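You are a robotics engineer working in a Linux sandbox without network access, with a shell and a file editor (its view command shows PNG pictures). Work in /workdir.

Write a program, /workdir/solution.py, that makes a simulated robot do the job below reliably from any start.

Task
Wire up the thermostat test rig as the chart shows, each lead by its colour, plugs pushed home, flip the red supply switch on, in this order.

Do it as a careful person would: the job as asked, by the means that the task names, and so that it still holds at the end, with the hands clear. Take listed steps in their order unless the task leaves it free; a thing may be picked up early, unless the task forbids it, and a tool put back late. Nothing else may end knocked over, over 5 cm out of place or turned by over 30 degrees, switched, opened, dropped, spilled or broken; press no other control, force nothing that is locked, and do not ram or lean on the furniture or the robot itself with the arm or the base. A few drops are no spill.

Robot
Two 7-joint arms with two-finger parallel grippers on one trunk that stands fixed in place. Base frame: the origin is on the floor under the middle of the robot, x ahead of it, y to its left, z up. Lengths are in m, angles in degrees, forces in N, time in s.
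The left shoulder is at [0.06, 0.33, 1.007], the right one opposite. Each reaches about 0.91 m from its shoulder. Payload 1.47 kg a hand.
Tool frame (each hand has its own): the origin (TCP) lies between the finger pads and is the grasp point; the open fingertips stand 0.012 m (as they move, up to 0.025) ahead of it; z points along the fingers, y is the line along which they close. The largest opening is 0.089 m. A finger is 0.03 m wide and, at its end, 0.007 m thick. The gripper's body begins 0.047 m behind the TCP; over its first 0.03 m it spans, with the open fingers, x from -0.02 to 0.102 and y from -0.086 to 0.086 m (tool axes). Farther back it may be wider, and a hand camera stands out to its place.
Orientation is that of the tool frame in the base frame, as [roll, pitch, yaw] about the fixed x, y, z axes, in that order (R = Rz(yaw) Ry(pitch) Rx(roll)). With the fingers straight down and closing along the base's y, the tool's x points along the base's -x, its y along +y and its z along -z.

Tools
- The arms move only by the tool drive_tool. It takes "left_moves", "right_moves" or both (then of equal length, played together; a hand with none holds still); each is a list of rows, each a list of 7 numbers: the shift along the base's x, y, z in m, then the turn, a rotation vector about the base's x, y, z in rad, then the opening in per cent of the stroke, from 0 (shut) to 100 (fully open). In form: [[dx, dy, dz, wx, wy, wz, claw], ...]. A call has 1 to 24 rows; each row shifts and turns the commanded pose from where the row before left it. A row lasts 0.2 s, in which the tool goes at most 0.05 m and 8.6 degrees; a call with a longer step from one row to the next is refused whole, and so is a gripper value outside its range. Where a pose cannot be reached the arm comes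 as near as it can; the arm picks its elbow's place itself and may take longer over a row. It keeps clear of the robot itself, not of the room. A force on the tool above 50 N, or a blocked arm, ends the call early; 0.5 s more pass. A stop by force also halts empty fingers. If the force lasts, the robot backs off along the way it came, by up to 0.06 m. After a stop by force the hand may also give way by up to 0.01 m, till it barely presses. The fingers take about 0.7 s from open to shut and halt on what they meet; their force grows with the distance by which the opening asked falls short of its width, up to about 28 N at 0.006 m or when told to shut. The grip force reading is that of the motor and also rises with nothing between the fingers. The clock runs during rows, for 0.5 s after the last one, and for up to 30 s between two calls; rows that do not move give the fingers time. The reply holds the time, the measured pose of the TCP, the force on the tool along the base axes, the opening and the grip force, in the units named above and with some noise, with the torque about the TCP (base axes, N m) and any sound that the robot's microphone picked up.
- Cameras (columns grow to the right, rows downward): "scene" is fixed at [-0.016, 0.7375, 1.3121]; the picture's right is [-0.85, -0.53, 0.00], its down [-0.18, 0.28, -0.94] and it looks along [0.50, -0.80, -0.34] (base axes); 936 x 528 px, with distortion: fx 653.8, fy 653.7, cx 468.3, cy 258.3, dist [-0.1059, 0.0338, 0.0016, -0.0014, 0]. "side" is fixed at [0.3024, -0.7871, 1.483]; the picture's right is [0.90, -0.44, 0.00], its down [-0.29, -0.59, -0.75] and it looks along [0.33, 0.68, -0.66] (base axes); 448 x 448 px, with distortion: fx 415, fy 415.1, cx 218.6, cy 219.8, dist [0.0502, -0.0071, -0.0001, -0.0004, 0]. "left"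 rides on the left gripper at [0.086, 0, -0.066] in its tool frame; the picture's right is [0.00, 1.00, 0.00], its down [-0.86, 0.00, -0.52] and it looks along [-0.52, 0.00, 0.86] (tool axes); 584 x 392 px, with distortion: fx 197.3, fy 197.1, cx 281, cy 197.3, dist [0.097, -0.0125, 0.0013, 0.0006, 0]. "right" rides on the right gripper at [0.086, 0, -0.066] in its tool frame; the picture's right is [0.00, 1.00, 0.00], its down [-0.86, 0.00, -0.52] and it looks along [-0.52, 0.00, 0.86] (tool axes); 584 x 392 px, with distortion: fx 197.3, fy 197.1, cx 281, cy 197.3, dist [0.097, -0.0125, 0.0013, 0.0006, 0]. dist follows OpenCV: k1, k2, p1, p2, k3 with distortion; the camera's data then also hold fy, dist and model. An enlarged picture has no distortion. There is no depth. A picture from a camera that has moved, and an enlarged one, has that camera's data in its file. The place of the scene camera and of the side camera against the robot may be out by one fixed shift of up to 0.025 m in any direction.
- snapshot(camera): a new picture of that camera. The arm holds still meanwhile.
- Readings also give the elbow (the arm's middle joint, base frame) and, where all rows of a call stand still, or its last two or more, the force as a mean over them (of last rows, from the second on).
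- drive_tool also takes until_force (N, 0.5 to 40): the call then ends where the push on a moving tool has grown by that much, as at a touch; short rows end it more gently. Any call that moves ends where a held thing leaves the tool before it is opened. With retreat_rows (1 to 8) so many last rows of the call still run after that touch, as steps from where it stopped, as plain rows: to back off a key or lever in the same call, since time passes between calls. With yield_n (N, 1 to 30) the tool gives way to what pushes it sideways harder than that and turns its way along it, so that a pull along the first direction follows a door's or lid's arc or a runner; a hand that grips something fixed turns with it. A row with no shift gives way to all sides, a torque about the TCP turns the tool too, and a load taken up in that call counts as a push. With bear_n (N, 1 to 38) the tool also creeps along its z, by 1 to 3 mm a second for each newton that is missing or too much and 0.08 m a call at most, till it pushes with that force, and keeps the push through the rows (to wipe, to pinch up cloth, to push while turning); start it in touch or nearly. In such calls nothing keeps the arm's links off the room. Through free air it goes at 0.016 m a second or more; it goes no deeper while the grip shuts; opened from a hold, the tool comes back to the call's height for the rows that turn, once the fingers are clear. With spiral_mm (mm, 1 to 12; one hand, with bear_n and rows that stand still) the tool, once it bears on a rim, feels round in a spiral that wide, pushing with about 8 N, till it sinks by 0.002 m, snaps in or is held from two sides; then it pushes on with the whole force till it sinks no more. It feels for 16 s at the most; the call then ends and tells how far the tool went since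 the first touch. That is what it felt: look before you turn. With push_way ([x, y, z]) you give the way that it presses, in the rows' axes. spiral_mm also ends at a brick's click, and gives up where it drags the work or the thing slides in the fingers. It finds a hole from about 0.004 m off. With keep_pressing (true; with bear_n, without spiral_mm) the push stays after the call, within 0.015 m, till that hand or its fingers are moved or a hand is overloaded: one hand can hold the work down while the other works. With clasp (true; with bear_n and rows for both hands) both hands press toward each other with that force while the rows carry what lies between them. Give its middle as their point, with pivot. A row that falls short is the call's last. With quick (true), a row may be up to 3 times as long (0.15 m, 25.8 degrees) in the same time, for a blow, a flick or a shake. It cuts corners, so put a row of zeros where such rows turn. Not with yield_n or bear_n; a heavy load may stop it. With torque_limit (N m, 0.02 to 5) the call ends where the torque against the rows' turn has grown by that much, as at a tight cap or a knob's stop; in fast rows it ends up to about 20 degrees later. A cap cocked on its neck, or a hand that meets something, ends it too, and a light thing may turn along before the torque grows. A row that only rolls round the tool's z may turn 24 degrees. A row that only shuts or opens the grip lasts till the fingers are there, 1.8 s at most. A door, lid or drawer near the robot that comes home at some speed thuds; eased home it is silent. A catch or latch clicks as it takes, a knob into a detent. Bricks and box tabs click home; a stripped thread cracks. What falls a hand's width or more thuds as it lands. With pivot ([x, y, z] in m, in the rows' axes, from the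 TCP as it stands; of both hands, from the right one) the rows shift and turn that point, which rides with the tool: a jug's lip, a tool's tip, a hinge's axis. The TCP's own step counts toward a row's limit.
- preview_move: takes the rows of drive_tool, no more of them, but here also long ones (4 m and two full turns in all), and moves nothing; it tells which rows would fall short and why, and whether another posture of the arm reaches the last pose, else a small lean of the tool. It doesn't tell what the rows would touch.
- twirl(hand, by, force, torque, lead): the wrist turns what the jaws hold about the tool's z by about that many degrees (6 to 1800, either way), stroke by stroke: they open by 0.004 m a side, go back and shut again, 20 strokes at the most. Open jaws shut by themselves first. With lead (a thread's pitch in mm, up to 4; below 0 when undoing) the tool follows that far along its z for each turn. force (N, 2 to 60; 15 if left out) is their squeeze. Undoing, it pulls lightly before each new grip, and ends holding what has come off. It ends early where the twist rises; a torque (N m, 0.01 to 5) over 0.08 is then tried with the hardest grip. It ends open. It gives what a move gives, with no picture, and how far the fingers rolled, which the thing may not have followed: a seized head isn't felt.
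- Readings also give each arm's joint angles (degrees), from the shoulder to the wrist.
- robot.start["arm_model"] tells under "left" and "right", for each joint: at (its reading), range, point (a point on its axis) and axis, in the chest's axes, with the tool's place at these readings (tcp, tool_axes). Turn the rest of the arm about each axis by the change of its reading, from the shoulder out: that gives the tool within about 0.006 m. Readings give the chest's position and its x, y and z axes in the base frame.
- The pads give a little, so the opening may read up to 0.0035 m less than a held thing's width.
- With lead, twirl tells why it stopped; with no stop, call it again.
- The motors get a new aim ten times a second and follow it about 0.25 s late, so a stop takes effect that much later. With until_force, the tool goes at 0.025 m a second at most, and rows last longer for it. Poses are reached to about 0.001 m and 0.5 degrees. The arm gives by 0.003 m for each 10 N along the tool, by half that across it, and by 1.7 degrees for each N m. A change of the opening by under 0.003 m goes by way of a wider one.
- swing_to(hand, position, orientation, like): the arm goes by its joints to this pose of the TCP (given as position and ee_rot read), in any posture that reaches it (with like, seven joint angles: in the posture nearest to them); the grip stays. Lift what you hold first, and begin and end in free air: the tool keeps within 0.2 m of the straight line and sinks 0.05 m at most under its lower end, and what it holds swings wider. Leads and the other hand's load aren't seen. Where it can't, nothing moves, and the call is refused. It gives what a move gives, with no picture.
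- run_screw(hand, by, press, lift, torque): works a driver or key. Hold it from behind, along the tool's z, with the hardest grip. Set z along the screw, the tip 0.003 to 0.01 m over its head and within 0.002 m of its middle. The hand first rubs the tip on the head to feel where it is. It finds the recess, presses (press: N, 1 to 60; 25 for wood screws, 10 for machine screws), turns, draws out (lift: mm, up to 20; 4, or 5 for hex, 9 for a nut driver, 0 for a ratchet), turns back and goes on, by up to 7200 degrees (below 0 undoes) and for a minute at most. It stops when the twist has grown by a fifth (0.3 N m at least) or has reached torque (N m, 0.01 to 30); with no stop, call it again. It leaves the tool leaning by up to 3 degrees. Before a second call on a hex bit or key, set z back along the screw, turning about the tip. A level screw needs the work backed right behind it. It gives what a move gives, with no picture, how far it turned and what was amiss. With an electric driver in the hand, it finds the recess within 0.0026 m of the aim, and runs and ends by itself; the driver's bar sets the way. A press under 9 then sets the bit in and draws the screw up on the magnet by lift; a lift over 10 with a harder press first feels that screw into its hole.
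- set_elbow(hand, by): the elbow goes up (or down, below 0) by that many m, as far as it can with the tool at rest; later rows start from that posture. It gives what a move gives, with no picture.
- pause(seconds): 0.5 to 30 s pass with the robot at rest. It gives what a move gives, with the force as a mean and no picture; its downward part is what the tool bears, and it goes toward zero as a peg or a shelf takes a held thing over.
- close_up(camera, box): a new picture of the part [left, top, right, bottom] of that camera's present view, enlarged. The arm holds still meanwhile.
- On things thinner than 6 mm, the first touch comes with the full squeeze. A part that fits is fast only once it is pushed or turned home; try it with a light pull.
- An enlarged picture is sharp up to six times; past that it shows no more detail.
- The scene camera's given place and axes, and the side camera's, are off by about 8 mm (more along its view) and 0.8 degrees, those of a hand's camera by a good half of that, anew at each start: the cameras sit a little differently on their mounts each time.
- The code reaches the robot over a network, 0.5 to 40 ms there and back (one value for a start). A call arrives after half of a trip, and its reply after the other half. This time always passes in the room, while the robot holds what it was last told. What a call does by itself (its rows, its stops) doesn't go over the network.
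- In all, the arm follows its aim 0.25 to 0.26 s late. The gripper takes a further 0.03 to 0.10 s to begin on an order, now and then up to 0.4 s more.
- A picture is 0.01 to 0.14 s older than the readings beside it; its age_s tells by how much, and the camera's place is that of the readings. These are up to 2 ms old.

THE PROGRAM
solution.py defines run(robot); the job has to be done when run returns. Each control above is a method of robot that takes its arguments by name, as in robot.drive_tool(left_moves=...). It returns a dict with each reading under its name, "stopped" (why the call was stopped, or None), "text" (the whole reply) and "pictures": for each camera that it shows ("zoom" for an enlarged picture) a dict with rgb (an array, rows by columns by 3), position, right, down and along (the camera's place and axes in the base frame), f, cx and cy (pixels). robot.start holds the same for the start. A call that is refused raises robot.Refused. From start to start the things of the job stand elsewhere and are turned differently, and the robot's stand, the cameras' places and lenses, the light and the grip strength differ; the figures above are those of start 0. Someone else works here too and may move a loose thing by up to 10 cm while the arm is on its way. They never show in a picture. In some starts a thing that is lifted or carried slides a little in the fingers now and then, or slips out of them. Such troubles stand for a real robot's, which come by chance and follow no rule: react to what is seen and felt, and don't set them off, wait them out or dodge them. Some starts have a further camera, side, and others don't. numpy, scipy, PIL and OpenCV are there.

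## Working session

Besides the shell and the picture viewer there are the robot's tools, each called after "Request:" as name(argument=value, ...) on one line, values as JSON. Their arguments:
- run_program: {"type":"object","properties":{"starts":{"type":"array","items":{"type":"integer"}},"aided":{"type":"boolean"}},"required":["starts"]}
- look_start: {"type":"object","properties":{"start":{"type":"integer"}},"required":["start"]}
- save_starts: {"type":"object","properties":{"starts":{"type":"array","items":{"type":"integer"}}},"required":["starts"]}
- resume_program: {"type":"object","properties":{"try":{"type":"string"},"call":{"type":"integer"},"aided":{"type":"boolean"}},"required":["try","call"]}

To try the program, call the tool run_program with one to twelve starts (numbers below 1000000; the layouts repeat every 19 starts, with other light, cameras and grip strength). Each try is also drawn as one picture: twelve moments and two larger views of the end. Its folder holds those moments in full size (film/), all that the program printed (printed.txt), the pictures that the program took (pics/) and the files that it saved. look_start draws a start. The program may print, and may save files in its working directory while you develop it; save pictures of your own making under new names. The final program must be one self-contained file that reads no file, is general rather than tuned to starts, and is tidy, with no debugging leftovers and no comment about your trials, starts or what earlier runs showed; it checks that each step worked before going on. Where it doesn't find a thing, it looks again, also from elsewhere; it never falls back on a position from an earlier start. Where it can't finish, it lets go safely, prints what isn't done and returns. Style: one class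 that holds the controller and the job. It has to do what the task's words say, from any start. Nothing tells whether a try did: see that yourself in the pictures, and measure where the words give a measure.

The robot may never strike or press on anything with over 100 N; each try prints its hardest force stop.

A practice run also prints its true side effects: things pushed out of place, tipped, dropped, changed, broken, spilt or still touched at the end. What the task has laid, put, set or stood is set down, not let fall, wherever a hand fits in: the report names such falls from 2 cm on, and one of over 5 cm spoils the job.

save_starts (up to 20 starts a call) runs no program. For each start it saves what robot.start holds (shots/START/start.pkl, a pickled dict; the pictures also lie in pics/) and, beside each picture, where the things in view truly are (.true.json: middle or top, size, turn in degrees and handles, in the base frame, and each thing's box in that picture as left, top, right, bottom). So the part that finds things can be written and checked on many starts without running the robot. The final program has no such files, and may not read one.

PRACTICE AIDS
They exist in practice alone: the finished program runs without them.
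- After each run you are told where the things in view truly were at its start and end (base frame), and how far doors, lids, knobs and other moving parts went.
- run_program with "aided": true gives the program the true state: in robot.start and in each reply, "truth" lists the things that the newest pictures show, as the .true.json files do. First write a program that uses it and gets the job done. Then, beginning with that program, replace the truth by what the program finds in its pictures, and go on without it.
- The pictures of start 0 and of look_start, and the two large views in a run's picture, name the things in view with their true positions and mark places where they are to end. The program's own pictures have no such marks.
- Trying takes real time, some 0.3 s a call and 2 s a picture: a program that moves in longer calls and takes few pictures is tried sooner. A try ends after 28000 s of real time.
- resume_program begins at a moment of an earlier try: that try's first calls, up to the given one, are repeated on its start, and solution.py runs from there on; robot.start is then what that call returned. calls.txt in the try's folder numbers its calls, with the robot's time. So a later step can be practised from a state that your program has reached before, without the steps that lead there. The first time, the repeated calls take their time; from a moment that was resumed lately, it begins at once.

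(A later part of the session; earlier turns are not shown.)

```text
                                                                                                                                                                                                                                                                                                                                                                                                                                                                                                                                                                                                                                                                                                                                                                                                                                                                                                                                                                                                                                                                                                                                                                                                                                                                                                                                                                                                                                                                                                                                                                                                                                                                                                                                                                                                                                                                                                                                                                                                                                                                                                                                                                                                                                                                                                                                                                                                                           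                                                                                               
RESULT home 10 switch True tries [1, 1, 1, 3, 3, 1, 1, 2, 1, 3] pics 125

start 88: the program ran to its end; ended at 792 s after 534 calls; force stops 0; side effects: none; picture: runs/031_start88/film.png
truly, at the start (base frame, m): red lead middle [0.526, -0.109, 0.743]; red plug middle [0.521, 0.111, 0.746], turned 96.0 degrees; red plug middle [0.529, -0.33, 0.746], turned 114.0 degrees; white lead middle [0.389, -0.075, 0.743]; white plug middle [0.383, 0.147, 0.746], turned 105.0 degrees; white plug middle [0.394, -0.298, 0.746], turned 97.0 degrees; orange lead middle [0.51, -0.187, 0.743]; orange plug middle [0.503, 0.033, 0.746], turned 127.0 degrees; orange plug middle [0.515, -0.407, 0.746], turned 112.0 degrees; blue lead middle [0.577, -0.095, 0.743]; blue plug middle [0.589, 0.125, 0.746], turned 113.0 degrees; blue plug middle [0.564, -0.315, 0.746], turned 111.0 degrees; green lead middle [0.432, -0.141, 0.743]; green plug middle [0.44, 0.079, 0.746], turned 107.0 degrees; green plug middle [0.424, -0.361, 0.746], turned 96.0 degrees; red supply switch middle [0.659, 0.128, 0.825], turned to -12.0 degrees (shut -12.0, open 12.0)
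truly, at the end (base frame, m): red lead middle [0.508, 0.062, 0.76]; red plug middle [0.615, 0.128, 0.785], turned -176.0 degrees; red plug middle [0.615, -0.029, 0.787], turned -173.0 degrees; white lead middle [0.501, -0.008, 0.762]; white plug middle [0.617, 0.037, 0.786], turned 150.0 degrees; white plug middle [0.617, -0.062, 0.785], turned 0.0 degrees; orange lead middle [0.503, -0.159, 0.761]; orange plug middle [0.615, -0.095, 0.785], turned 176.0 degrees; orange plug middle [0.615, -0.232, 0.785], turned -6.0 degrees; blue lead middle [0.508, -0.22, 0.762]; blue plug middle [0.615, -0.128, 0.785], turned -168.0 degrees; blue plug middle [0.615, -0.315, 0.786], turned 83.0 degrees; green lead middle [0.513, -0.278, 0.765]; green plug middle [0.615, -0.161, 0.786], turned -45.0 degrees; green plug middle [0.615, -0.392, 0.786], turned 12.0 degrees; red supply switch middle [0.661, 0.128, 0.825], turned to 12.0 degrees (shut -12.0, open 12.0)
truly, parts that move: red supply switch turns from -12 (shut) to 12 (open) degrees: -12 at the start, -12 to 12 on the way, 12 at the end
                                                                                                                                                                                                                                                                                                                                                                                                                                                                                                                                                                                                                                                                                                                                                                                                                                                                                                                                                                                                                                                                                                                                                                                                                                                                                                                                             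                                                                                                                                                                                                                                                                                                                                                                                                                                                                                                                                                                                                                                                                                                                                                                                                                                                                                                                                                                                                                                                                                                                                                                             
RESULT home 10 switch True tries [1, 2, 1, 2, 2, 1, 1, 2, 1, 1] pics 102

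start 74: the program ran to its end; ended at 940 s after 653 calls; force stops 0; side effects: none; picture: runs/031_start74/film.png
truly, at the start (base frame, m): red lead middle [0.529, -0.072, 0.743]; red plug middle [0.519, 0.148, 0.746], turned 98.0 degrees; red plug middle [0.537, -0.292, 0.746], turned 90.0 degrees; white lead middle [0.413, -0.062, 0.743]; white plug middle [0.408, 0.16, 0.746], turned 151.0 degrees; white plug middle [0.418, -0.285, 0.746], turned 92.0 degrees; orange lead middle [0.496, -0.118, 0.743]; orange plug middle [0.488, 0.102, 0.746], turned 128.0 degrees; orange plug middle [0.503, -0.339, 0.746], turned 112.0 degrees; blue lead middle [0.546, -0.143, 0.743]; blue plug middle [0.541, 0.077, 0.746], turned 116.0 degrees; blue plug middle [0.55, -0.364, 0.746], turned 117.0 degrees; green lead middle [0.423, -0.182, 0.743]; green plug middle [0.444, 0.037, 0.746], turned 45.0 degrees; green plug middle [0.4, -0.401, 0.746], turned 15.0 degrees; red supply switch middle [0.659, 0.128, 0.825], turned to -12.0 degrees (shut -12.0, open 12.0)
truly, at the end (base frame, m): red lead middle [0.515, 0.069, 0.756]; red plug middle [0.615, 0.128, 0.785], turned -172.0 degrees; red plug middle [0.615, -0.029, 0.785], turned -3.0 degrees; white lead middle [0.526, 0.028, 0.777]; white plug middle [0.617, 0.037, 0.786], turned -178.0 degrees; white plug middle [0.617, -0.062, 0.786], turned 74.0 degrees; orange lead middle [0.504, -0.155, 0.762]; orange plug middle [0.615, -0.095, 0.786], turned 180.0 degrees; orange plug middle [0.615, -0.232, 0.786], turned -13.0 degrees; blue lead middle [0.508, -0.221, 0.762]; blue plug middle [0.615, -0.128, 0.786], turned 100.0 degrees; blue plug middle [0.615, -0.315, 0.786], turned 21.0 degrees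; green lead middle [0.512, -0.278, 0.766]; green plug middle [0.615, -0.161, 0.786], turned -143.0 degrees; green plug middle [0.615, -0.392, 0.786], turned 148.0 degrees; red supply switch middle [0.661, 0.128, 0.825], turned to 12.0 degrees (shut -12.0, open 12.0)
truly, parts that move: red supply switch turns from -12 (shut) to 12 (open) degrees: -12 at the start, -12 to 12 on the way, 12 at the end
                                                                                                                                                                                                                                                                                                                                                                                                                                                                                                                                                                                                                                                                                                                                                                                                                                                                                                                                                                                                                                                                                                                                                                                                                                                                                                                                                                                                                                                                                                                                                                                                                                                                                                                                                                                                                                                                                                                                                                                                                                                                        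                                                                                                                                                                                                                                                                                                                                                                                                                                                  
RESULT home 10 switch True tries [1, 1, 1, 1, 1, 2, 1, 2, 1, 3] pics 125
```

```bash
cd /workdir; ls; ls runs | tail -15; cmp core.py core_v9b.py; wc -l core.py
```

```text
base.py
cal.py
cal009.pkl
code1.txt
core.py
core_v1.py
core_v2.py
core_v2drift.py
core_v3.py
core_v5.py
core_v6.py
core_v7.py
core_v7a.py
core_v8a.py
core_v9.py
core_v9a.py
core_v9b.py
devtail.py
e1.py
e10.py
e11.py
e12.py
e2.py
e3.py
e4.py
e5.py
e6.py
e7.py
e8.py
e9.py
ed.py
exp.py
lg.sh
m.py
mk.py
mont.py
pics
probe_tail.py
runs
shots
show.py
solution.py
start0
t1.py
t10.py
t11.py
t12.py
t13.py
t14.py
t18.py
t19.py
t2.py
t20.py
t21.py
t22.py
t23.py
t24.py
t25.py
t26.py
t3.py
t4.py
t5.py
t6.py
t7.py
t8.py
t9.py
view
030_start185
030_start53
030_start55
030_start69
030_start94
031_start111
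031_start123
031_start152
031_start154
031_start157
031_start176
031_start195
031_start204
031_start74
031_start88
1504 core.py
```

```bash
cd /workdir; cat lg.sh; ./lg.sh 031_start176 'mouth|chart|check_hold|_seating|closed True|push |FORCE|cable shift|stops so|rig \[|shed|plan|_exam|grips|out of reach|lower|survey v|draws' 170 | head -150
```

```text
#!/bin/bash
# condensed log
grep -v '^ *$' runs/$1*/printed.txt | sed 's/array//g; s/ *| *stops so far[^|]*//; s/; the commanded pose now lies on the row.s line, as far along as the tool got//; s/thermostat/th/g' | grep -v 'stops so far' | grep -vE "${2:-mouth|chart}" | cut -c1-${3:-170}
    end for th ALARM snare 0.0 [] plug (([-137.3,  230.1]), 1.39, 0.9)
[  78.5 s] taking the green plug for th ALARM with the left hand
[ 127.4 s] the green plug is home in th ALARM
    end for ALARM snare 0.0 [] plug (([ -12.8, -294.8]), 0.92, 0.7)
[ 132.0 s] no hand reaches the green plug
[ 140.5 s] sliding the green plug away from the rig with the right hand
    end for ALARM snare 0.0 [] plug (([ -20.3, -300.4]), 1.25, 0.99)
[ 177.7 s] sliding the green plug away from the rig with the right hand
    end for th COOL snare 0.0 [] plug (([-193.6,  143. ]), 1.39, 0.9)
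[ 208.5 s] taking the blue plug for th COOL with the left hand
[ 255.5 s] the blue plug is home in th COOL
    end for ALARM snare 0.0 [] plug (([ -39.4, -317.8]), 1.25, 0.8)
[ 268.2 s] taking the green plug for ALARM with the right hand
[ 273.9 s] the green plug leaves the fingers too little room
    end for ALARM snare 0.0 [] plug (([ -39.5, -318. ]), 1.25, 0.86)
[ 290.2 s] drawing the green lead into the open with the right hand
    end for ALARM snare 0.0 [] plug (([ -29.3, -346.1]), 1.37, 0.85)
[ 340.5 s] taking the green plug for ALARM with the right hand
[ 357.3 s] laying the green plug down for a new grip
    end for th HEAT snare 0.0 [] plug (([-249.2,  245.9]), 1.39, 0.99)
[ 382.6 s] taking the orange plug for th HEAT with the left hand
[ 429.1 s] the orange plug is home in th HEAT
    end for HEATER snare 0.0 [] plug (([-159.8, -219.8]), 1.4, 0.96)
[ 436.3 s] taking the orange plug for HEATER with the right hand
[ 454.3 s] the fingers shut on 0.0 mm, which is not a plug alone
    end for HEATER snare 0.0 [] plug (([-161.2, -221.3]), 1.36, 1.0)
[ 467.7 s] drawing the orange lead into the open with the left hand
    end for HEATER snare 0.0 [] plug (([-186.5, -178.9]), 1.37, 0.99)
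[ 503.4 s] taking the orange plug for HEATER with the right hand
[ 547.6 s] the orange plug is home in HEATER
    end for FAN snare 0.114 ['ALARM'] plug (([ -86.1, -357.5]), 1.36, 0.9)
[ 551.9 s] drawing the blue lead into the open with the right hand
    end for FAN snare 0.0 [] plug (([-162.3, -203.8]), 1.39, 0.97)
[ 593.8 s] taking the blue plug for FAN with the right hand
[ 608.0 s] something lies under the fingers
    closed False width 0.018 off [ 1.2  0.7 10.2] [ 0.3 -0.4  0. ] F [-1.0, 0.6, 0.7] grip 0.1
    end for FAN snare 0.0 [] plug (([-162.5, -204.6]), 1.37, 0.97)
[ 612.8 s] drawing the blue lead into the open with the right hand
    end for FAN snare 0.0 [] plug None
[ 662.9 s] the blue plug for FAN is not in sight
[ 662.9 s] drawing the blue lead into the open with the left hand
    end for FAN snare 0.0 [] plug (([-214.8,  -37. ]), 1.3, 1.0)
[ 715.3 s] taking the blue plug for FAN with the right hand
[ 761.8 s] the blue plug is home in FAN
    end for ALARM snare 0.0 [] plug (([ -65.8, -345.4]), 1.38, 0.96)
[ 767.1 s] taking the green plug for ALARM with the right hand
[ 805.0 s] the green plug is home in ALARM
    end for 12 V SUPPLY snare 0.0 [] plug (([-33.7, 245.5]), 1.38, 0.93)
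[ 814.5 s] taking the red plug for 12 V SUPPLY with the left hand
[ 833.0 s] laying the red plug down for a new grip
    end for 12 V SUPPLY snare 0.0 [] plug (([-85.3, 244.9]), 1.36, 0.95)
[ 854.5 s] taking the red plug for 12 V SUPPLY with the left hand
[ 889.9 s] the red plug is home in 12 V SUPPLY
    end for th POWER snare 0.186 [] plug (([-144.6, -160. ]), 1.21, 0.79)
[ 902.9 s] drawing the red lead into the open with the left hand
    end for th POWER snare 0.0 [] plug (([-108.2,   75. ]), 1.37, 0.99)
[ 946.1 s] taking the red plug for th POWER with the right hand
[ 982.7 s] the red plug is home in th POWER
    end for PROBE snare 0.082 [] plug (([-205.8,  271.1]), 1.25, 0.94)
[ 998.6 s] drawing the white lead into the open with the right hand
    end for PROBE snare 0.0 [] plug None
[1044.0 s] the white plug for PROBE is not in sight
[1050.0 s] drawing the white lead into the open with the right hand
    end for PROBE snare 0.0 [] plug None
[1099.2 s] the white plug for PROBE is not in sight
    end for PROBE snare 0.0 [] plug None
[1123.6 s] the white plug for PROBE is not in sight
    end for PROBE snare 0.0 [] plug None
[1131.8 s] the white plug for PROBE is not in sight
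    end for PROBE snare 0.0 [] plug None
[1137.3 s] the white plug for PROBE is not in sight
    end for PROBE snare 0.0 [] plug None
[1143.3 s] the white plug for PROBE is not in sight
    end for PROBE snare 0.0 [] plug None
[1166.5 s] the white plug for PROBE is not in sight
    end for th PROBE snare 0.0 [] plug None
[1176.1 s] the white plug for th PROBE is not in sight
    end for th PROBE snare 0.248 [] plug (([ -34.7, -338.5]), 0.77, 0.51)
[1187.6 s] taking the white plug for th PROBE with the right hand
[1196.1 s] the white plug does not lie as it seemed to
    end for th PROBE snare 0.0 [] plug (([-79., 286.]), 0.9, 0.38)
[1208.5 s] taking the white plug for th PROBE with the right hand
[1219.0 s] the white plug does not lie as it seemed to
    end for th PROBE snare 0.248 [] plug (([ -37.9, -336.7]), 0.76, 0.54)
[1256.4 s] taking the white plug for th PROBE with the right hand
[1265.3 s] the white plug does not lie as it seemed to
    end for th PROBE snare 0.0 [] plug None
[1276.2 s] the white plug for th PROBE is not in sight
    end for th PROBE snare 0.248 [] plug (([ -35.9, -338.4]), 0.76, 0.51)
[1281.2 s] sliding the white plug away from the rig with the right hand
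[1293.0 s] the white plug does not lie as it seemed to
    end for th PROBE snare 0.0 [] plug (([-76.5, 287.3]), 0.92, 0.4)
[1302.2 s] taking the white plug for th PROBE with the right hand
[1311.8 s] the white plug does not lie as it seemed to
    end for th PROBE snare 0.248 [] plug (([ -37.9, -336.4]), 0.75, 0.55)
[1347.7 s] taking the white plug for th PROBE with the right hand
[1357.0 s] the white plug does not lie as it seemed to
    end for PROBE snare 0.0 [] plug None
[1370.1 s] the white plug for PROBE is not in sight
    end for PROBE snare 0.0 [] plug None
[1375.3 s] the white plug for PROBE is not in sight
    end for PROBE snare 0.0 [] plug None
[1381.0 s] the white plug for PROBE is not in sight
    end for PROBE snare 0.0 [] plug (([ -33.8, -336.7]), 0.75, 0.46)
[1413.2 s] taking the white plug for PROBE with the right hand
[1421.5 s] the white plug does not lie as it seemed to
    end for PROBE snare 0.0 [] plug None
[1435.1 s] the white plug for PROBE is not in sight
    end for PROBE snare 0.0 [] plug None
[1440.4 s] the white plug for PROBE is not in sight
    end for PROBE snare 0.0 [] plug None
[1446.4 s] the white plug for PROBE is not in sight
    end for PROBE snare 0.0 [] plug None
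[1472.8 s] the white plug for PROBE is not in sight
    end for th PROBE snare 0.0 [] plug None
[1483.9 s] the white plug for th PROBE is not in sight
    end for th PROBE snare 0.248 [] plug (([ -32.6, -338.8]), 0.76, 0.53)
[1489.5 s] sliding the white plug away from the rig with the right hand
[1500.7 s] the white plug does not lie as it seemed to
    end for th PROBE snare 0.0 [] plug (([-76.5, 286.2]), 0.89, 0.38)
[1511.2 s] taking the white plug for th PROBE with the right hand
[1521.5 s] the white plug does not lie as it seemed to
    end for th PROBE snare 0.0 [] plug None
[1551.2 s] the white plug for th PROBE is not in sight
    end for th PROBE snare 0.0 [] plug None
[1558.9 s] the white plug for th PROBE is not in sight
    end for th PROBE snare 0.248 [] plug (([ -34.9, -338.6]), 0.77, 0.47)
[1570.3 s] taking the white plug for th PROBE with the right hand
[1579.6 s] the white plug does not lie as it seemed to
    end for th PROBE snare 0.0 [] plug (([-77.3, 286.8]), 0.84, 0.43)
[1591.1 s] taking the white plug for th PROBE with the right hand
[1601.0 s] the white plug does not lie as it seemed to
    end for th PROBE snare 0.248 [] plug (([ -37.9, -336.2]), 0.76, 0.51)
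[1636.6 s] taking the white plug for th PROBE with the right hand
[1644.2 s] the white plug does not lie as it seemed to
[1653.9 s] not done: no plug is home in PROBE
[1653.9 s] not done: no plug is home in th PROBE
[1653.9 s] not done: the supply is not switched on
RESULT home 8 switch False tries [1, 1, 1, 3, 5, 6, 2, 2, 16, 16] pics 228
```

```bash
cd /workdir; sed -n 1,520p core.py
```

```text
"""Wire the thermostat test rig as its chart shows, then switch the supply on.

All places are in the rig's frame: the origin is the mouth of the thermostat's HEAT socket, x points
into the rig, y to the left along the row of sockets and z up. A tool pose is (x, y, z, yaw, pitch,
lean): yaw is the heading of the hand (not wrapped, so it also tells how the wrist is wound), pitch
tips the fingers toward that heading and lean tips them to its left. Lengths are in m, angles in
degrees.
"""
from itertools import product
from types import SimpleNamespace as Record

import cv2
import numpy as np
from scipy.ndimage import gaussian_filter1d
from scipy.optimize import least_squares, minimize
from scipy.spatial import cKDTree
from scipy.spatial.transform import Rotation

# The rig.
SOCKET_Y = {"12 V SUPPLY": 0.223, "PROBE": 0.132, "thermostat POWER": 0.066, "thermostat PROBE": 0.033,
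            "thermostat HEAT": 0.0, "thermostat COOL": -0.033, "thermostat ALARM": -0.066,
            "HEATER": -0.137, "FAN": -0.220, "ALARM": -0.297}
CHART_ROWS = [("12 V SUPPLY", "thermostat POWER"), ("PROBE", "thermostat PROBE"), ("thermostat HEAT", "HEATER"),
              ("thermostat COOL", "FAN"), ("thermostat ALARM", "ALARM")]
CHART_PITCH = 0.034
# In this order few plugs get covered while they wait, and no loose end lies on a lead that has to be drawn out.
ORDER = ["thermostat ALARM", "thermostat COOL", "thermostat HEAT", "HEATER", "FAN", "ALARM",
         "12 V SUPPLY", "thermostat POWER", "PROBE", "thermostat PROBE"]
TABLE_Z = -0.046
ROCKER_ON = np.array([0.041, 0.223, 0.044])
LAMP = np.array([0.041, 0.251, 0.0325])
SOLIDS = np.array([  # x, y and z ranges: board, supply, probe and cap, thermostat, heater, fan, alarm and beacon
    [-0.007, 0.125, -0.335, 0.287, -0.046, -0.034], [0, 0.105, 0.176, 0.270, -0.034, 0.032],
    [0, 0.055, 0.105, 0.159, -0.034, 0.027], [0.004, 0.050, 0.109, 0.155, 0.027, 0.056],
    [0, 0.100, -0.085, 0.085, -0.034, 0.031], [0, 0.085, -0.171, -0.103, -0.034, 0.047],
    [0, 0.075, -0.255, -0.185, -0.034, 0.030], [0, 0.055, -0.324, -0.269, -0.034, 0.027],
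    [0.010, 0.044, -0.313, -0.280, 0.027, 0.070]])
PATCHES = [  # x, y and z ranges with their colour, by which the rig is told from its surroundings
    ((0.010, 0.060), (0.250, 0.262), (0.032, 0.032), (215, 213, 213)),
    ((0.022, 0.038), (0.220, 0.226), (0.042, 0.042), (215, 55, 45)),
    ((0, 0), (0.190, 0.256), (-0.022, -0.008), (150, 148, 148)),
    ((0.018, 0.036), (0.123, 0.141), (0.052, 0.052), (215, 205, 165)),
    ((0, 0), (0.115, 0.149), (-0.022, -0.008), (165, 148, 108)),
    ((0.028, 0.088), (0.052, 0.075), (0.030, 0.030), (68, 68, 72)),
    ((0.028, 0.088), (-0.075, -0.052), (0.030, 0.030), (68, 68, 72)),
    ((0.062, 0.068), (-0.009, 0.009), (0.034, 0.034), (60, 140, 225)),
    ((0, 0), (-0.072, 0.072), (-0.022, -0.008), (40, 42, 44)),
    ((0, 0), (-0.160, -0.114), (-0.022, -0.008), (85, 85, 88)),
    ((0, 0), (-0.244, -0.196), (-0.022, -0.008), (40, 80, 88)),
    ((0, 0), (-0.314, -0.280), (-0.022, -0.008), (175, 170, 168)),
    ((0.020, 0.028), (-0.301, -0.293), (0.045, 0.058), (205, 125, 30)),
    ((-0.006, -0.006), (-0.320, 0.270), (-0.038, -0.036), (170, 130, 80)),
    ((-0.024, -0.018), (-0.320, 0.270), (-0.046, -0.046), (150, 153, 155))]

# The leads: each colour's hue, its spread and its saturation, and the shape of plugs and cables.
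INKS = {"red": (1.0, 12.0, 0.95), "orange": (29.0, 15.0, 0.80), "green": (122.0, 25.0, 0.50), "blue": (221.0, 25.0, 0.75)}
COLOURS = [*INKS, "white"]
PIN = {**dict.fromkeys(INKS, 0.009), "white": 0.014}
BODY = np.array([0.015, 0.0061, 0.0061])  # half sizes
ROUNDING = 0.0019
CABLE = 0.0046
LEAD = 0.444  # from the centre of one plug to that of the other
SEATED = 0.0022  # a plug that seems to stand out by more than this is not home,
CREEP = 0.0011  # nor is one that has come out by more than this since it was pushed in
LYING_Z = TABLE_Z + BODY[2]
DROOP = 0.185  # length over which a cable comes down from its socket to the table, as seen on the map

# The hands.
HANDS = {"left": 1, "right": -1}
DOWN = np.diag([-1.0, 1.0, -1.0])
LENS = np.array([0.0868, 0.0, -0.066])
STROKE = 0.0889
TIP = 0.025
FINGER = 0.015  # half width
CARRY_Z = 0.007
CABLE_GAP = 0.015
TUG = 5.0  # a lead that takes more force than this to move is caught

# The map of the table, 1 mm to the pixel, the places from which it is made, the table's corners and those of
# the part where things are laid.
MAP_X = np.arange(-0.330, -0.004, 0.001)
MAP_Y = np.arange(-0.420, 0.380, 0.001)
VANTAGES = [((-0.31, -0.02, 0.33), 6.0), ((-0.23, 0.05, 0.35), -3.0), ((-0.33, -0.09, 0.30), 7.0),
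            ((-0.27, -0.02, 0.27), 0.0)]  # the camera's place and the hand's pitch
TABLE = np.array([[-0.275, -0.39], [0.5, 0.305]])
WORK_AREA = np.array([[-0.22, -0.31], [-0.075, 0.265]])


def turn(yaw, pitch=0.0, lean=0.0):
    """Axes of a thing with that heading, nose raised by pitch and rolled by lean."""
    return Rotation.from_euler("ZXY", [yaw, lean, -pitch], degrees=True).as_matrix()


def tool_axes(pose):
    return turn(*pose[3:]) @ DOWN


def shifted(pose, x=0.0, y=0.0, z=0.0):
    return pose + [x, y, z, 0, 0, 0]


def raised(pose, by):
    """The pose taken up in the plane in which its fingers lean."""
    return shifted(pose, *turn(pose[3], 0.0, pose[5])[:, 2] * by)


def wrap(angle):
    return (angle + 180.0) % 360.0 - 180.0


def length(vectors):
    return np.linalg.norm(vectors, axis=-1)


def unit(vectors):
    return vectors / np.maximum(length(vectors), 1e-9)[..., None]


def bearing(vectors):
    return np.degrees(np.arctan2(vectors[..., 1], vectors[..., 0]))


def grid(xs, ys, zs):
    return np.stack(np.meshgrid(xs, ys, zs, indexing="ij"), axis=-1).squeeze()


def project(view, points):
    """Pixels at which a view shows the points."""
    local = (points - view.eye) @ view.axes
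    depth = np.maximum(local[..., 2], 1e-3)
    x, y = local[..., 0] / depth, local[..., 1] / depth
    k1, k2, p1, p2, k3 = view.dist
    r2 = np.minimum(x * x + y * y, 5.0)
    gain = 1 + r2 * (k1 + r2 * (k2 + r2 * k3))
    u = x * gain + 2 * p1 * x * y + p2 * (r2 + 2 * x * x)
    v = y * gain + p1 * (r2 + 2 * y * y) + 2 * p2 * x * y
    return np.stack([u, v], axis=-1) * view.focal + view.middle


def sample(view, image, points):
    """Values of an image of that view at a two-dimensional array of points; NaN outside it."""
    pixels = project(view, points).astype(np.float32)
    return cv2.remap(image, pixels, None, cv2.INTER_LINEAR, borderValue=(np.nan,) * 4)


def at_height(eye, points, z):
    """The points at height z that an eye sees in line with the given ones."""
    rays = points - eye
    return eye + rays * ((z - eye[2]) / rays[..., 2])[..., None]


def map_points(mask):
    return np.column_stack([MAP_X[rows], MAP_Y[columns], np.full(len(rows), LYING_Z)])


def map_values(image, points):
    cells = ((points[None, :, 1::-1] - [MAP_Y[0], MAP_X[0]]) / 0.001).astype(np.float32)
    return cv2.remap(image, cells, None, cv2.INTER_LINEAR)[0]


def outside(points, area):
    """How far the points lie outside an area, seen from above."""
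    return length(points[..., :2] - np.clip(points[..., :2], *area))


def crowding(points, places, radius):
    """How many of the points lie within radius of each place, seen from above."""
    return cKDTree(points[:, :2]).query_ball_point(places[..., :2], radius, return_length=True)


def likeness(rgb, colour, sheen=0.0):
    """How much each pixel looks like a lead of that colour: 0 to 1, or for white its neutral brightness.

    sheen is the share of its saturation that a colour may have lost to the light from above.
    """
    red, green, blue = np.moveaxis(rgb, -1, 0)
    a, b = red - (green + blue) / 2, (green - blue) * 0.866
    hue, saturation = np.degrees(np.arctan2(b, a)), np.hypot(a, b) / (rgb.mean(axis=-1) * 1.5 + 12)
    if colour == "white":
        return (rgb.mean(axis=-1) * np.clip(1.3 - saturation / 0.25, 0, 1)).astype(np.float32)
    own_hue, spread, own_saturation = INKS[colour]
    near = np.clip(1.5 - np.abs(wrap(hue - own_hue)) / spread, 0, 1)
    return (near * np.clip((saturation / (own_saturation * (1 - sheen)) - 0.2) / 0.6, 0, 1)).astype(np.float32)


def background(image, size=45):
    """The local median of an image with values from 0 to 255."""
    return cv2.medianBlur(np.clip(image, 0, 255).astype(np.uint8), size).astype(np.float32)


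class RigWirer:
    """Drives both arms through the job."""

    def __init__(self, robot):
        self.robot = robot
        self.state = dict(robot.start)
        self.rig = np.zeros(4)  # x, y, z and yaw in the base frame
        self.mount = {hand: np.zeros(6) for hand in HANDS}  # shift and turn of each camera on its hand
        self.tint = {hand: np.ones(3, np.float32) for hand in HANDS}
        self.yaw = {hand: 0.0 for hand in HANDS}
        self.gap = {hand: STROKE for hand in HANDS}
        self.swaying = False  # whether the arms have had no rest since the last move
        self.colour = {}  # socket -> colour of the lead that belongs there
        self.filled = set()  # sockets with a plug in them
        self.home = set()  # those of them whose plug is known to be fully in
        self.seat = {}  # socket -> the hand that pushed its plug home, and where that hand then saw the plug
        self.tries = dict.fromkeys(SOCKET_Y, 0)
        self.balked = {}  # socket -> where its plug lay when a grip on it failed
        self.barred = []  # places where a grip on a cable failed
        self.caught = set()  # colours of the leads that were caught when last moved
        self.switched_on = False

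    # ---------------------------------------------------------------- moving

    def note(self, text):
        print(f"[{self.state['time']:6.1f} s] {text}")

    def call(self, control, **arguments):
        reply = getattr(self.robot, control)(**arguments)
        self.state.update(reply)
        self.swaying = control in ("drive_tool", "swing_to")
        return reply

    def heard(self, sound):
        return any("heard" in line and sound in line for line in self.state["text"].splitlines())

    def pose(self, hand):
        back = turn(self.rig[3]).T
        place = back @ (np.array(self.state[f"{hand}_position"]) - self.rig[:3])
        axes = back @ Rotation.from_euler("xyz", self.state[f"{hand}_ee_rot"], degrees=True).as_matrix()
        yaw, lean, dip = Rotation.from_matrix(axes @ DOWN).as_euler("ZXY", degrees=True)
        return np.array([*place, self.yaw[hand] + wrap(yaw - self.yaw[hand]), -dip, lean])

    def width(self, hand):
        return self.state[f"{hand}_grip_width"]

    def is_at(self, hand, goal, within=0.005, angle=3.0):
        error = self.pose(hand) - goal
        return length(error[:3]) < within and np.abs(error[3:]).max() < angle

    def steps(self, start, waypoints, step, swing):
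        """Poses from start through the waypoints, at most step and swing apart."""
        poses = [start]
        for goal in waypoints:
            change = np.asarray(goal, float) - poses[-1]
            angle = np.hypot(change[3], change[4]) + abs(change[5])
            count = int(max(1, np.ceil(length(change[:3]) / step), np.ceil(angle / swing)))
            poses += list(poses[-1] + np.outer(np.arange(1, count + 1) / count, change))
        return poses

    def rows(self, hand, poses):
        base = turn(self.rig[3])
        claw = float(np.clip(100 * self.gap[hand] / STROKE, 0, 100))
        rows = [[*(base @ (b[:3] - a[:3])).tolist(),
                 *(base @ Rotation.from_matrix(tool_axes(b) @ tool_axes(a).T).as_rotvec()).tolist(), claw]
                for a, b in zip(poses, poses[1:])]
        return {f"{hand}_moves": rows}

    def move(self, hand, *waypoints, step=0.045, swing=8.0, rest=0, **options):
        """Takes a hand through the waypoints. Returns why it stopped early, if it did."""
        poses = self.steps(self.pose(hand), waypoints, step, swing)
        poses += poses[-1:] * rest
        for first in range(0, len(poses) - 1, 24):
            part = poses[first:first + 25]
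            reply = self.call("drive_tool", **self.rows(hand, part), **options)
            self.yaw[hand] = (part[0][3] + part[-1][3]) / 2
            self.yaw[hand] = self.pose(hand)[3]
            if reply["stopped"]:
                return reply["stopped"]
        return None

    def settle(self, hand, goal):
        """Corrects what is left of the arm's error at a goal."""
        for _ in range(3):
            if self.is_at(hand, goal, 0.0007, 0.7):
                break
            self.move(hand, goal)

    def set_gap(self, hand, gap):
        self.gap[hand] = gap
        self.move(hand, self.pose(hand), rest=2)

    def reaches(self, hand, waypoints):
        """Whether the hand can go through the waypoints; the other hand is parked for that."""
        self.make_room(hand)
        poses = self.steps(self.pose(hand), waypoints, 0.5, 60.0)
        try:
            return "fall short" not in self.robot.preview_move(**self.rows(hand, poses))["text"]
        except self.robot.Refused:
            return False

    def travel(self, hand, goal):
        """Takes an empty hand up, then to a pose in free air, with the arm in an easy posture."""
        if self.is_at(hand, goal):
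            return
        pose = self.pose(hand)
        if pose[2] < 0.04:
            self.move(hand, raised(pose, 0.04 - pose[2]))
        self.gap[hand] = STROKE
        if pose[2] < 0.14 or pose[0] > -0.10 or self.width(hand) < 0.08:
            self.move(hand, [min(pose[0], -0.12), pose[1], max(pose[2], 0.15), *pose[3:5], 0.0])
        side, rig = HANDS[hand], self.rig
        place = rig[:3] + turn(rig[3]) @ goal[:3]
        inward = float(bearing(np.array([place[0] - 0.06, 0.33 - side * place[1]])))
        roll = float(np.clip(inward - 180 + side * (goal[3] + rig[3]), -170, 170))
        angles = Rotation.from_matrix(turn(rig[3]) @ tool_axes(goal)).as_euler("xyz", degrees=True)
        try:
            self.call("swing_to", hand=hand, position=place.tolist(), orientation=angles.tolist(),
                      like=[inward, -10, 0, 120, 0, 70, roll])
            self.yaw[hand] = goal[3]
        except self.robot.Refused:
            self.move(hand, goal)

    def park(self, hand):
        self.travel(hand, np.array([-0.22, 0.465 * HANDS[hand] - 0.015, 0.20, 70.0 * HANDS[hand], 0.0, 0.0]))

    def make_room(self, hand):
        self.park("right" if hand == "left" else "left")

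    def hand_points(self, gap):
        """Points on the outside of a hand, in its tool frame."""
        half = gap / 2
        points = [(x, half + 0.007, z) for x in (-FINGER, FINGER) for z in (TIP, 0.01, -0.005)]
        for t, x in product(np.linspace(0, 1, 14), (-0.009, 0.009)):
            points.append((x, half + 0.0145 + 0.0375 * t, 0.018 - 0.065 * t))
            points.append((x, half + 0.052 - half * t, -0.047 - 0.030 * t))
        points += [(x * wide, y, z) for x in (-1, 0, 1) for y in (0, 0.025, 0.052)
                   for wide, z in ((0.021, -0.047), (0.030, -0.080), (0.038, -0.115))]
        points += [(x, y, z) for x in (0.070, 0.086, 0.103) for y in (0, 0.015) for z in (-0.049, -0.083)]
        points += [(-0.063, y, -0.080) for y in (0, 0.019)]
        points = np.array(points)
        return np.vstack([points, points * [1, -1, 1]])

    def clearance(self, pose, gap):
        """Distance of the hand from the rig and from the plugs that are in."""
        plugs = [[-0.055, 0, SOCKET_Y[s] - 0.006, SOCKET_Y[s] + 0.006, -0.006, 0.006] for s in self.filled]
        solids = np.vstack([SOLIDS, *plugs])
        points = (pose[:3] + self.hand_points(gap) @ tool_axes(pose).T)[:, None]
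        return length(np.maximum(np.maximum(solids[:, ::2] - points, points - solids[:, 1::2]), 0)).min()

    # ---------------------------------------------------------------- looking

    def place_view(self, view):
        """Sets a view's eye and axes in the rig's frame."""
        back, mount = turn(self.rig[3]).T, self.mount[view.hand]
        view.eye = back @ (view.nominal_eye + view.nominal_axes @ mount[:3] - self.rig[:3])
        view.axes = back @ view.nominal_axes @ Rotation.from_rotvec(mount[3:]).as_matrix()
        return view

    def make_view(self, hand, picture):
        tool = Rotation.from_euler("xyz", self.state[f"{hand}_ee_rot"], degrees=True).as_matrix()
        dist = picture.get("dist")
        view = Record(hand=hand, rgb=picture["rgb"].astype(np.float32) / self.tint[hand],
                      nominal_eye=self.state[f"{hand}_position"] + tool @ LENS,
                      nominal_axes=np.column_stack([picture[key] for key in ("right", "down", "along")]),
                      focal=np.array([picture["f"], picture.get("fy", picture["f"])]),
                      middle=np.array([picture["cx"], picture["cy"]]), dist=np.zeros(5) if dist is None else dist)
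        return self.place_view(view)

    def look(self, hand, at=None, span=None):
        """A picture by a hand's camera, once the arm is at rest: all of it, or span pixels wide about a point."""
        if self.swaying:
            self.call("pause", seconds=0.7)
        if at is None:
            return self.make_view(hand, self.call("snapshot", camera=hand)["pictures"][hand])
        first = self.robot.start["pictures"][hand]
        lens, pose = self.make_view(hand, first), self.pose(hand)
        first_tool = Rotation.from_euler("xyz", self.robot.start[f"{hand}_ee_rot"], degrees=True).as_matrix()
        lens.nominal_axes = turn(self.rig[3]) @ tool_axes(pose) @ first_tool.T @ lens.nominal_axes
        middle = project(self.place_view(lens), np.asarray(at, float))
        size = np.array(first["rgb"].shape[1::-1], float)
        half = size * span / size[0] / 2
        middle = np.clip(middle, half, size - half)
        box = [int(round(edge)) for edge in (*(middle - half), *(middle + half))]
        return self.make_view(hand, self.call("close_up", camera=hand, box=box)["pictures"]["zoom"])

    def balance(self, view):
        """Takes the camera's colour cast out of this view and later ones, by the grey of the table."""
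        table = sample(view, view.rgb, grid(np.linspace(-0.24, -0.02, 45), np.linspace(-0.3, 0.26, 60), [TABLE_Z]))
        table = table[np.isfinite(table).all(axis=-1) & (table * self.tint[view.hand] < 250).all(axis=-1)] + 1
        if len(table) > 50:
            cast = np.median(table / table.mean(axis=-1, keepdims=True), axis=0)
            view.rgb /= cast
            self.tint[view.hand] = self.tint[view.hand] * cast
        return view

    def eye_pose(self, eye, yaw=0.0, pitch=0.0, lean=0.0):
        """The tool pose that puts the hand's camera at a point."""
        return np.array([*(eye - turn(yaw, pitch, lean) @ DOWN @ LENS), yaw, pitch, lean])

    def aimed_pose(self, point, distance, yaw=0.0, pitch=0.0, lean=0.0):
        """The tool pose whose camera has a point in its middle, clear of the fingers."""
        along = turn(yaw, pitch, lean) @ DOWN @ [-0.517, 0.0, 0.856]
        return self.eye_pose(point - distance * along, yaw, pitch, lean)

    # ---------------------------------------------------------------- the rig and its chart

    def match_rig(self, views):
        """The rig's place (x, y, z, yaw) whose patches of colour best fit the views, and how well."""
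        points = np.array([p for *ranges, _ in PATCHES for p in (
            np.array(ranges)[:, 0] + np.ptp(ranges, axis=1) * [[0, 0, 0], [1, 0.33, 1], [0, 0.67, 0.5], [1, 1, 0]])])

        def features(rgb):
            log = np.log(rgb + 15)
            mean = log.mean(axis=-1, keepdims=True)
            values = mean + 2.5 * (log - mean)
            values = values - values.mean(axis=-2, keepdims=True)
            values = values.reshape(*values.shape[:-2], -1)
            return values / (length(values)[..., None] + 1.0)

        wanted = features(np.repeat([patch[3] for patch in PATCHES], 4, axis=0).astype(np.float32))
        images = [cv2.GaussianBlur(view.rgb, (0, 0), 1.2) for view in views]

        def fit(places, yaw):
            spots = (places[:, None] + points @ turn(yaw).T).astype(np.float32)
            return np.mean([features(np.nan_to_num(sample(view, image, spots), nan=120.0)) @ wanted
                            for view, image in zip(views, images)], axis=0)

        found = []
        for z, yaw in product((0.755, 0.785, 0.815), range(-20, 21, 4)):
            places = grid(np.arange(0.48, 0.84, 0.01), np.arange(-0.36, 0.24, 0.012), [z]).reshape(-1, 3)
            scores = fit(places, yaw)
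            found.append((scores.max(), [*places[scores.argmax()], yaw]))
        polished = [minimize(lambda p: -fit(p[None, :3], p[3])[0], guess, method="Nelder-Mead", options={
            "initial_simplex": np.vstack([guess, guess + np.diag([0.008, 0.008, 0.008, 2])]), "xatol": 3e-4})
            for _, guess in sorted(found, reverse=True)[:4]]
        best = min(polished, key=lambda result: result.fun)
        return best.x, -best.fun

    def find_rig(self):
        """Finds the rig roughly. Till then, places are in the base frame."""
        matches = []
        for x, y in ((0.42, -0.04), (0.46, -0.16), (0.38, 0.06)):
            for hand in sorted(HANDS, key=lambda hand: HANDS[hand] * (self.pose(hand)[1] - y)):
                self.move(hand, [x, y + 0.15 * HANDS[hand], 1.06, 0, 14, 0])
            matches.append(self.match_rig([self.look(hand) for hand in HANDS]))
            if matches[-1][1] > 0.6:
                break
        place, score = max(matches, key=lambda match: match[1])
        if score < 0.45:
            raise RuntimeError("the rig was not found")
        self.rig = place

    def find_rings(self, view, sockets, within):
        """Where the view shows the mouths of these sockets, as points on the rig's face."""
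        step = 0.00025 if within < 0.01 else 0.0004
        span = np.arange(-within, within + step, step)
        bright = np.log(view.rgb.mean(axis=-1) + 15)
        spokes = np.array([[0, np.cos(a), np.sin(a)] for a in np.radians(np.arange(0, 360, 15))])
        scores = {}
        for socket in sockets:
            radius = 0.0022 if "PROBE" in socket else 0.0032
            spots = grid([0], SOCKET_Y[socket] + span, span)
            contrast = [sample(view, bright, spots + spoke * (radius + 0.0002))
                        - sample(view, bright, spots + spoke * (radius - 0.0009)) for spoke in spokes]
            surround = [sample(view, bright, spots + spoke * (radius + out)) for spoke in spokes for out in (0.0017, 0.003)]
            if np.isfinite(surround).all():
                lettering = np.maximum(np.std(surround, axis=0) - 0.05, 0) * (within > 0.004)
                scores[socket] = (np.sort(contrast, axis=0)[:16].mean(axis=0) - 2 * lettering, spots, radius)
        if not scores:
            return {}
        slack = np.ones((17, 17), np.uint8)
        together = sum(cv2.dilate(np.minimum(score, 0.4), slack) for score, _, _ in scores.values())
        plateau = cv2.dilate((together > together.max() - 0.02).astype(np.uint8), slack)
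        rings = {}
        for socket, (score, spots, radius) in scores.items():
            peak = np.unravel_index(np.argmax(score * plateau), score.shape)
            if score[peak] < 0.15:
                continue
            centre, radii = spots[peak], radius + np.linspace(-0.001, 0.0007, 35)
            for _ in range(3):
                profiles = np.exp(sample(view, bright, centre + spokes[:, None] * radii[:, None]))
                rise = np.maximum(np.nan_to_num(np.gradient(profiles, axis=1)), 0) ** 2 + 1e-9
                edges = (rise * radii).sum(axis=1) / rise.sum(axis=1)
                centre = centre + 2 * (edges - edges.mean()) @ spokes / len(spokes)
            rings[socket] = centre
        return rings

    def socket_views(self, hand):
        """Views of the row of sockets by a hand's camera, from one side after another."""
        side = HANDS[hand]
        target = np.array([0.0, np.clip(-self.rig[1], 0.075, 0.17) if hand == "left" else -0.04, 0.0])
        self.make_room(hand)
        self.travel(hand, np.array([-0.14, target[1], 0.16, 10.0 * side, 10.0, 0.0]))
        stances = [(0.22, 5, 15, 0), (0.19, 45, 22, 0), (0.19, 0, 28, 0), (0.20, 5, 2, 0), (0.20, 25, 12, 20),
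                   (0.20, -15, 18, -15), (0.24, 20, 20, 0), (0.24, 0, 10, 0), (0.21, 25, 30, 0), (0.21, -10, 30, 10)]
        for distance, yaw, pitch, lean in stances:
            poses = (self.aimed_pose(target, distance, side * yaw, pitch + more, side * lean) for more in (0, 8, 16))
            pose = next((pose for pose in poses if self.clearance(pose, STROKE) > 0.025 and pose[2] > 0.06
                         and self.reaches(hand, [pose])), None)
            if pose is not None:
                self.move(hand, pose)
                yield self.balance(self.look(hand, target, 300))

    def calibrate(self):
        """Fits the cameras' mounts and the rig's place to the sockets as both hands see them."""
        rough, values, sightings = self.rig, np.zeros(16), []
        prior = np.array(([0.006] * 3 + [0.008] * 3) * 2 + [0.02] * 3 + [3.0])

        def errors(values):
            self.mount, self.rig = dict(zip(HANDS, values[:12].reshape(2, 6))), rough + values[12:]
            misses = [(project(self.place_view(view), sockets) - pixels).ravel() / view.focal[0] / 0.0006
                      for view, sockets, pixels in sightings]
            return np.concatenate(misses + [values / prior])

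        for hand in HANDS:
            count = 0
            for view in self.socket_views(hand):
                rings = self.find_rings(view, SOCKET_Y, 0.007 if count > 1 else 0.016)
                if len(rings) >= 3:
                    count += 1
                    sightings.append((view, np.array([[0, SOCKET_Y[socket], 0] for socket in rings]),
                                      project(view, np.array(list(rings.values())))))
                    values = least_squares(errors, values, loss="soft_l1", x_scale=prior).x
                    misfit = np.median(np.abs(errors(values)))
                if count == 6:
                    break
            if count < 3 or misfit > 3:
                raise RuntimeError(f"the {hand} camera did not find the sockets")
```

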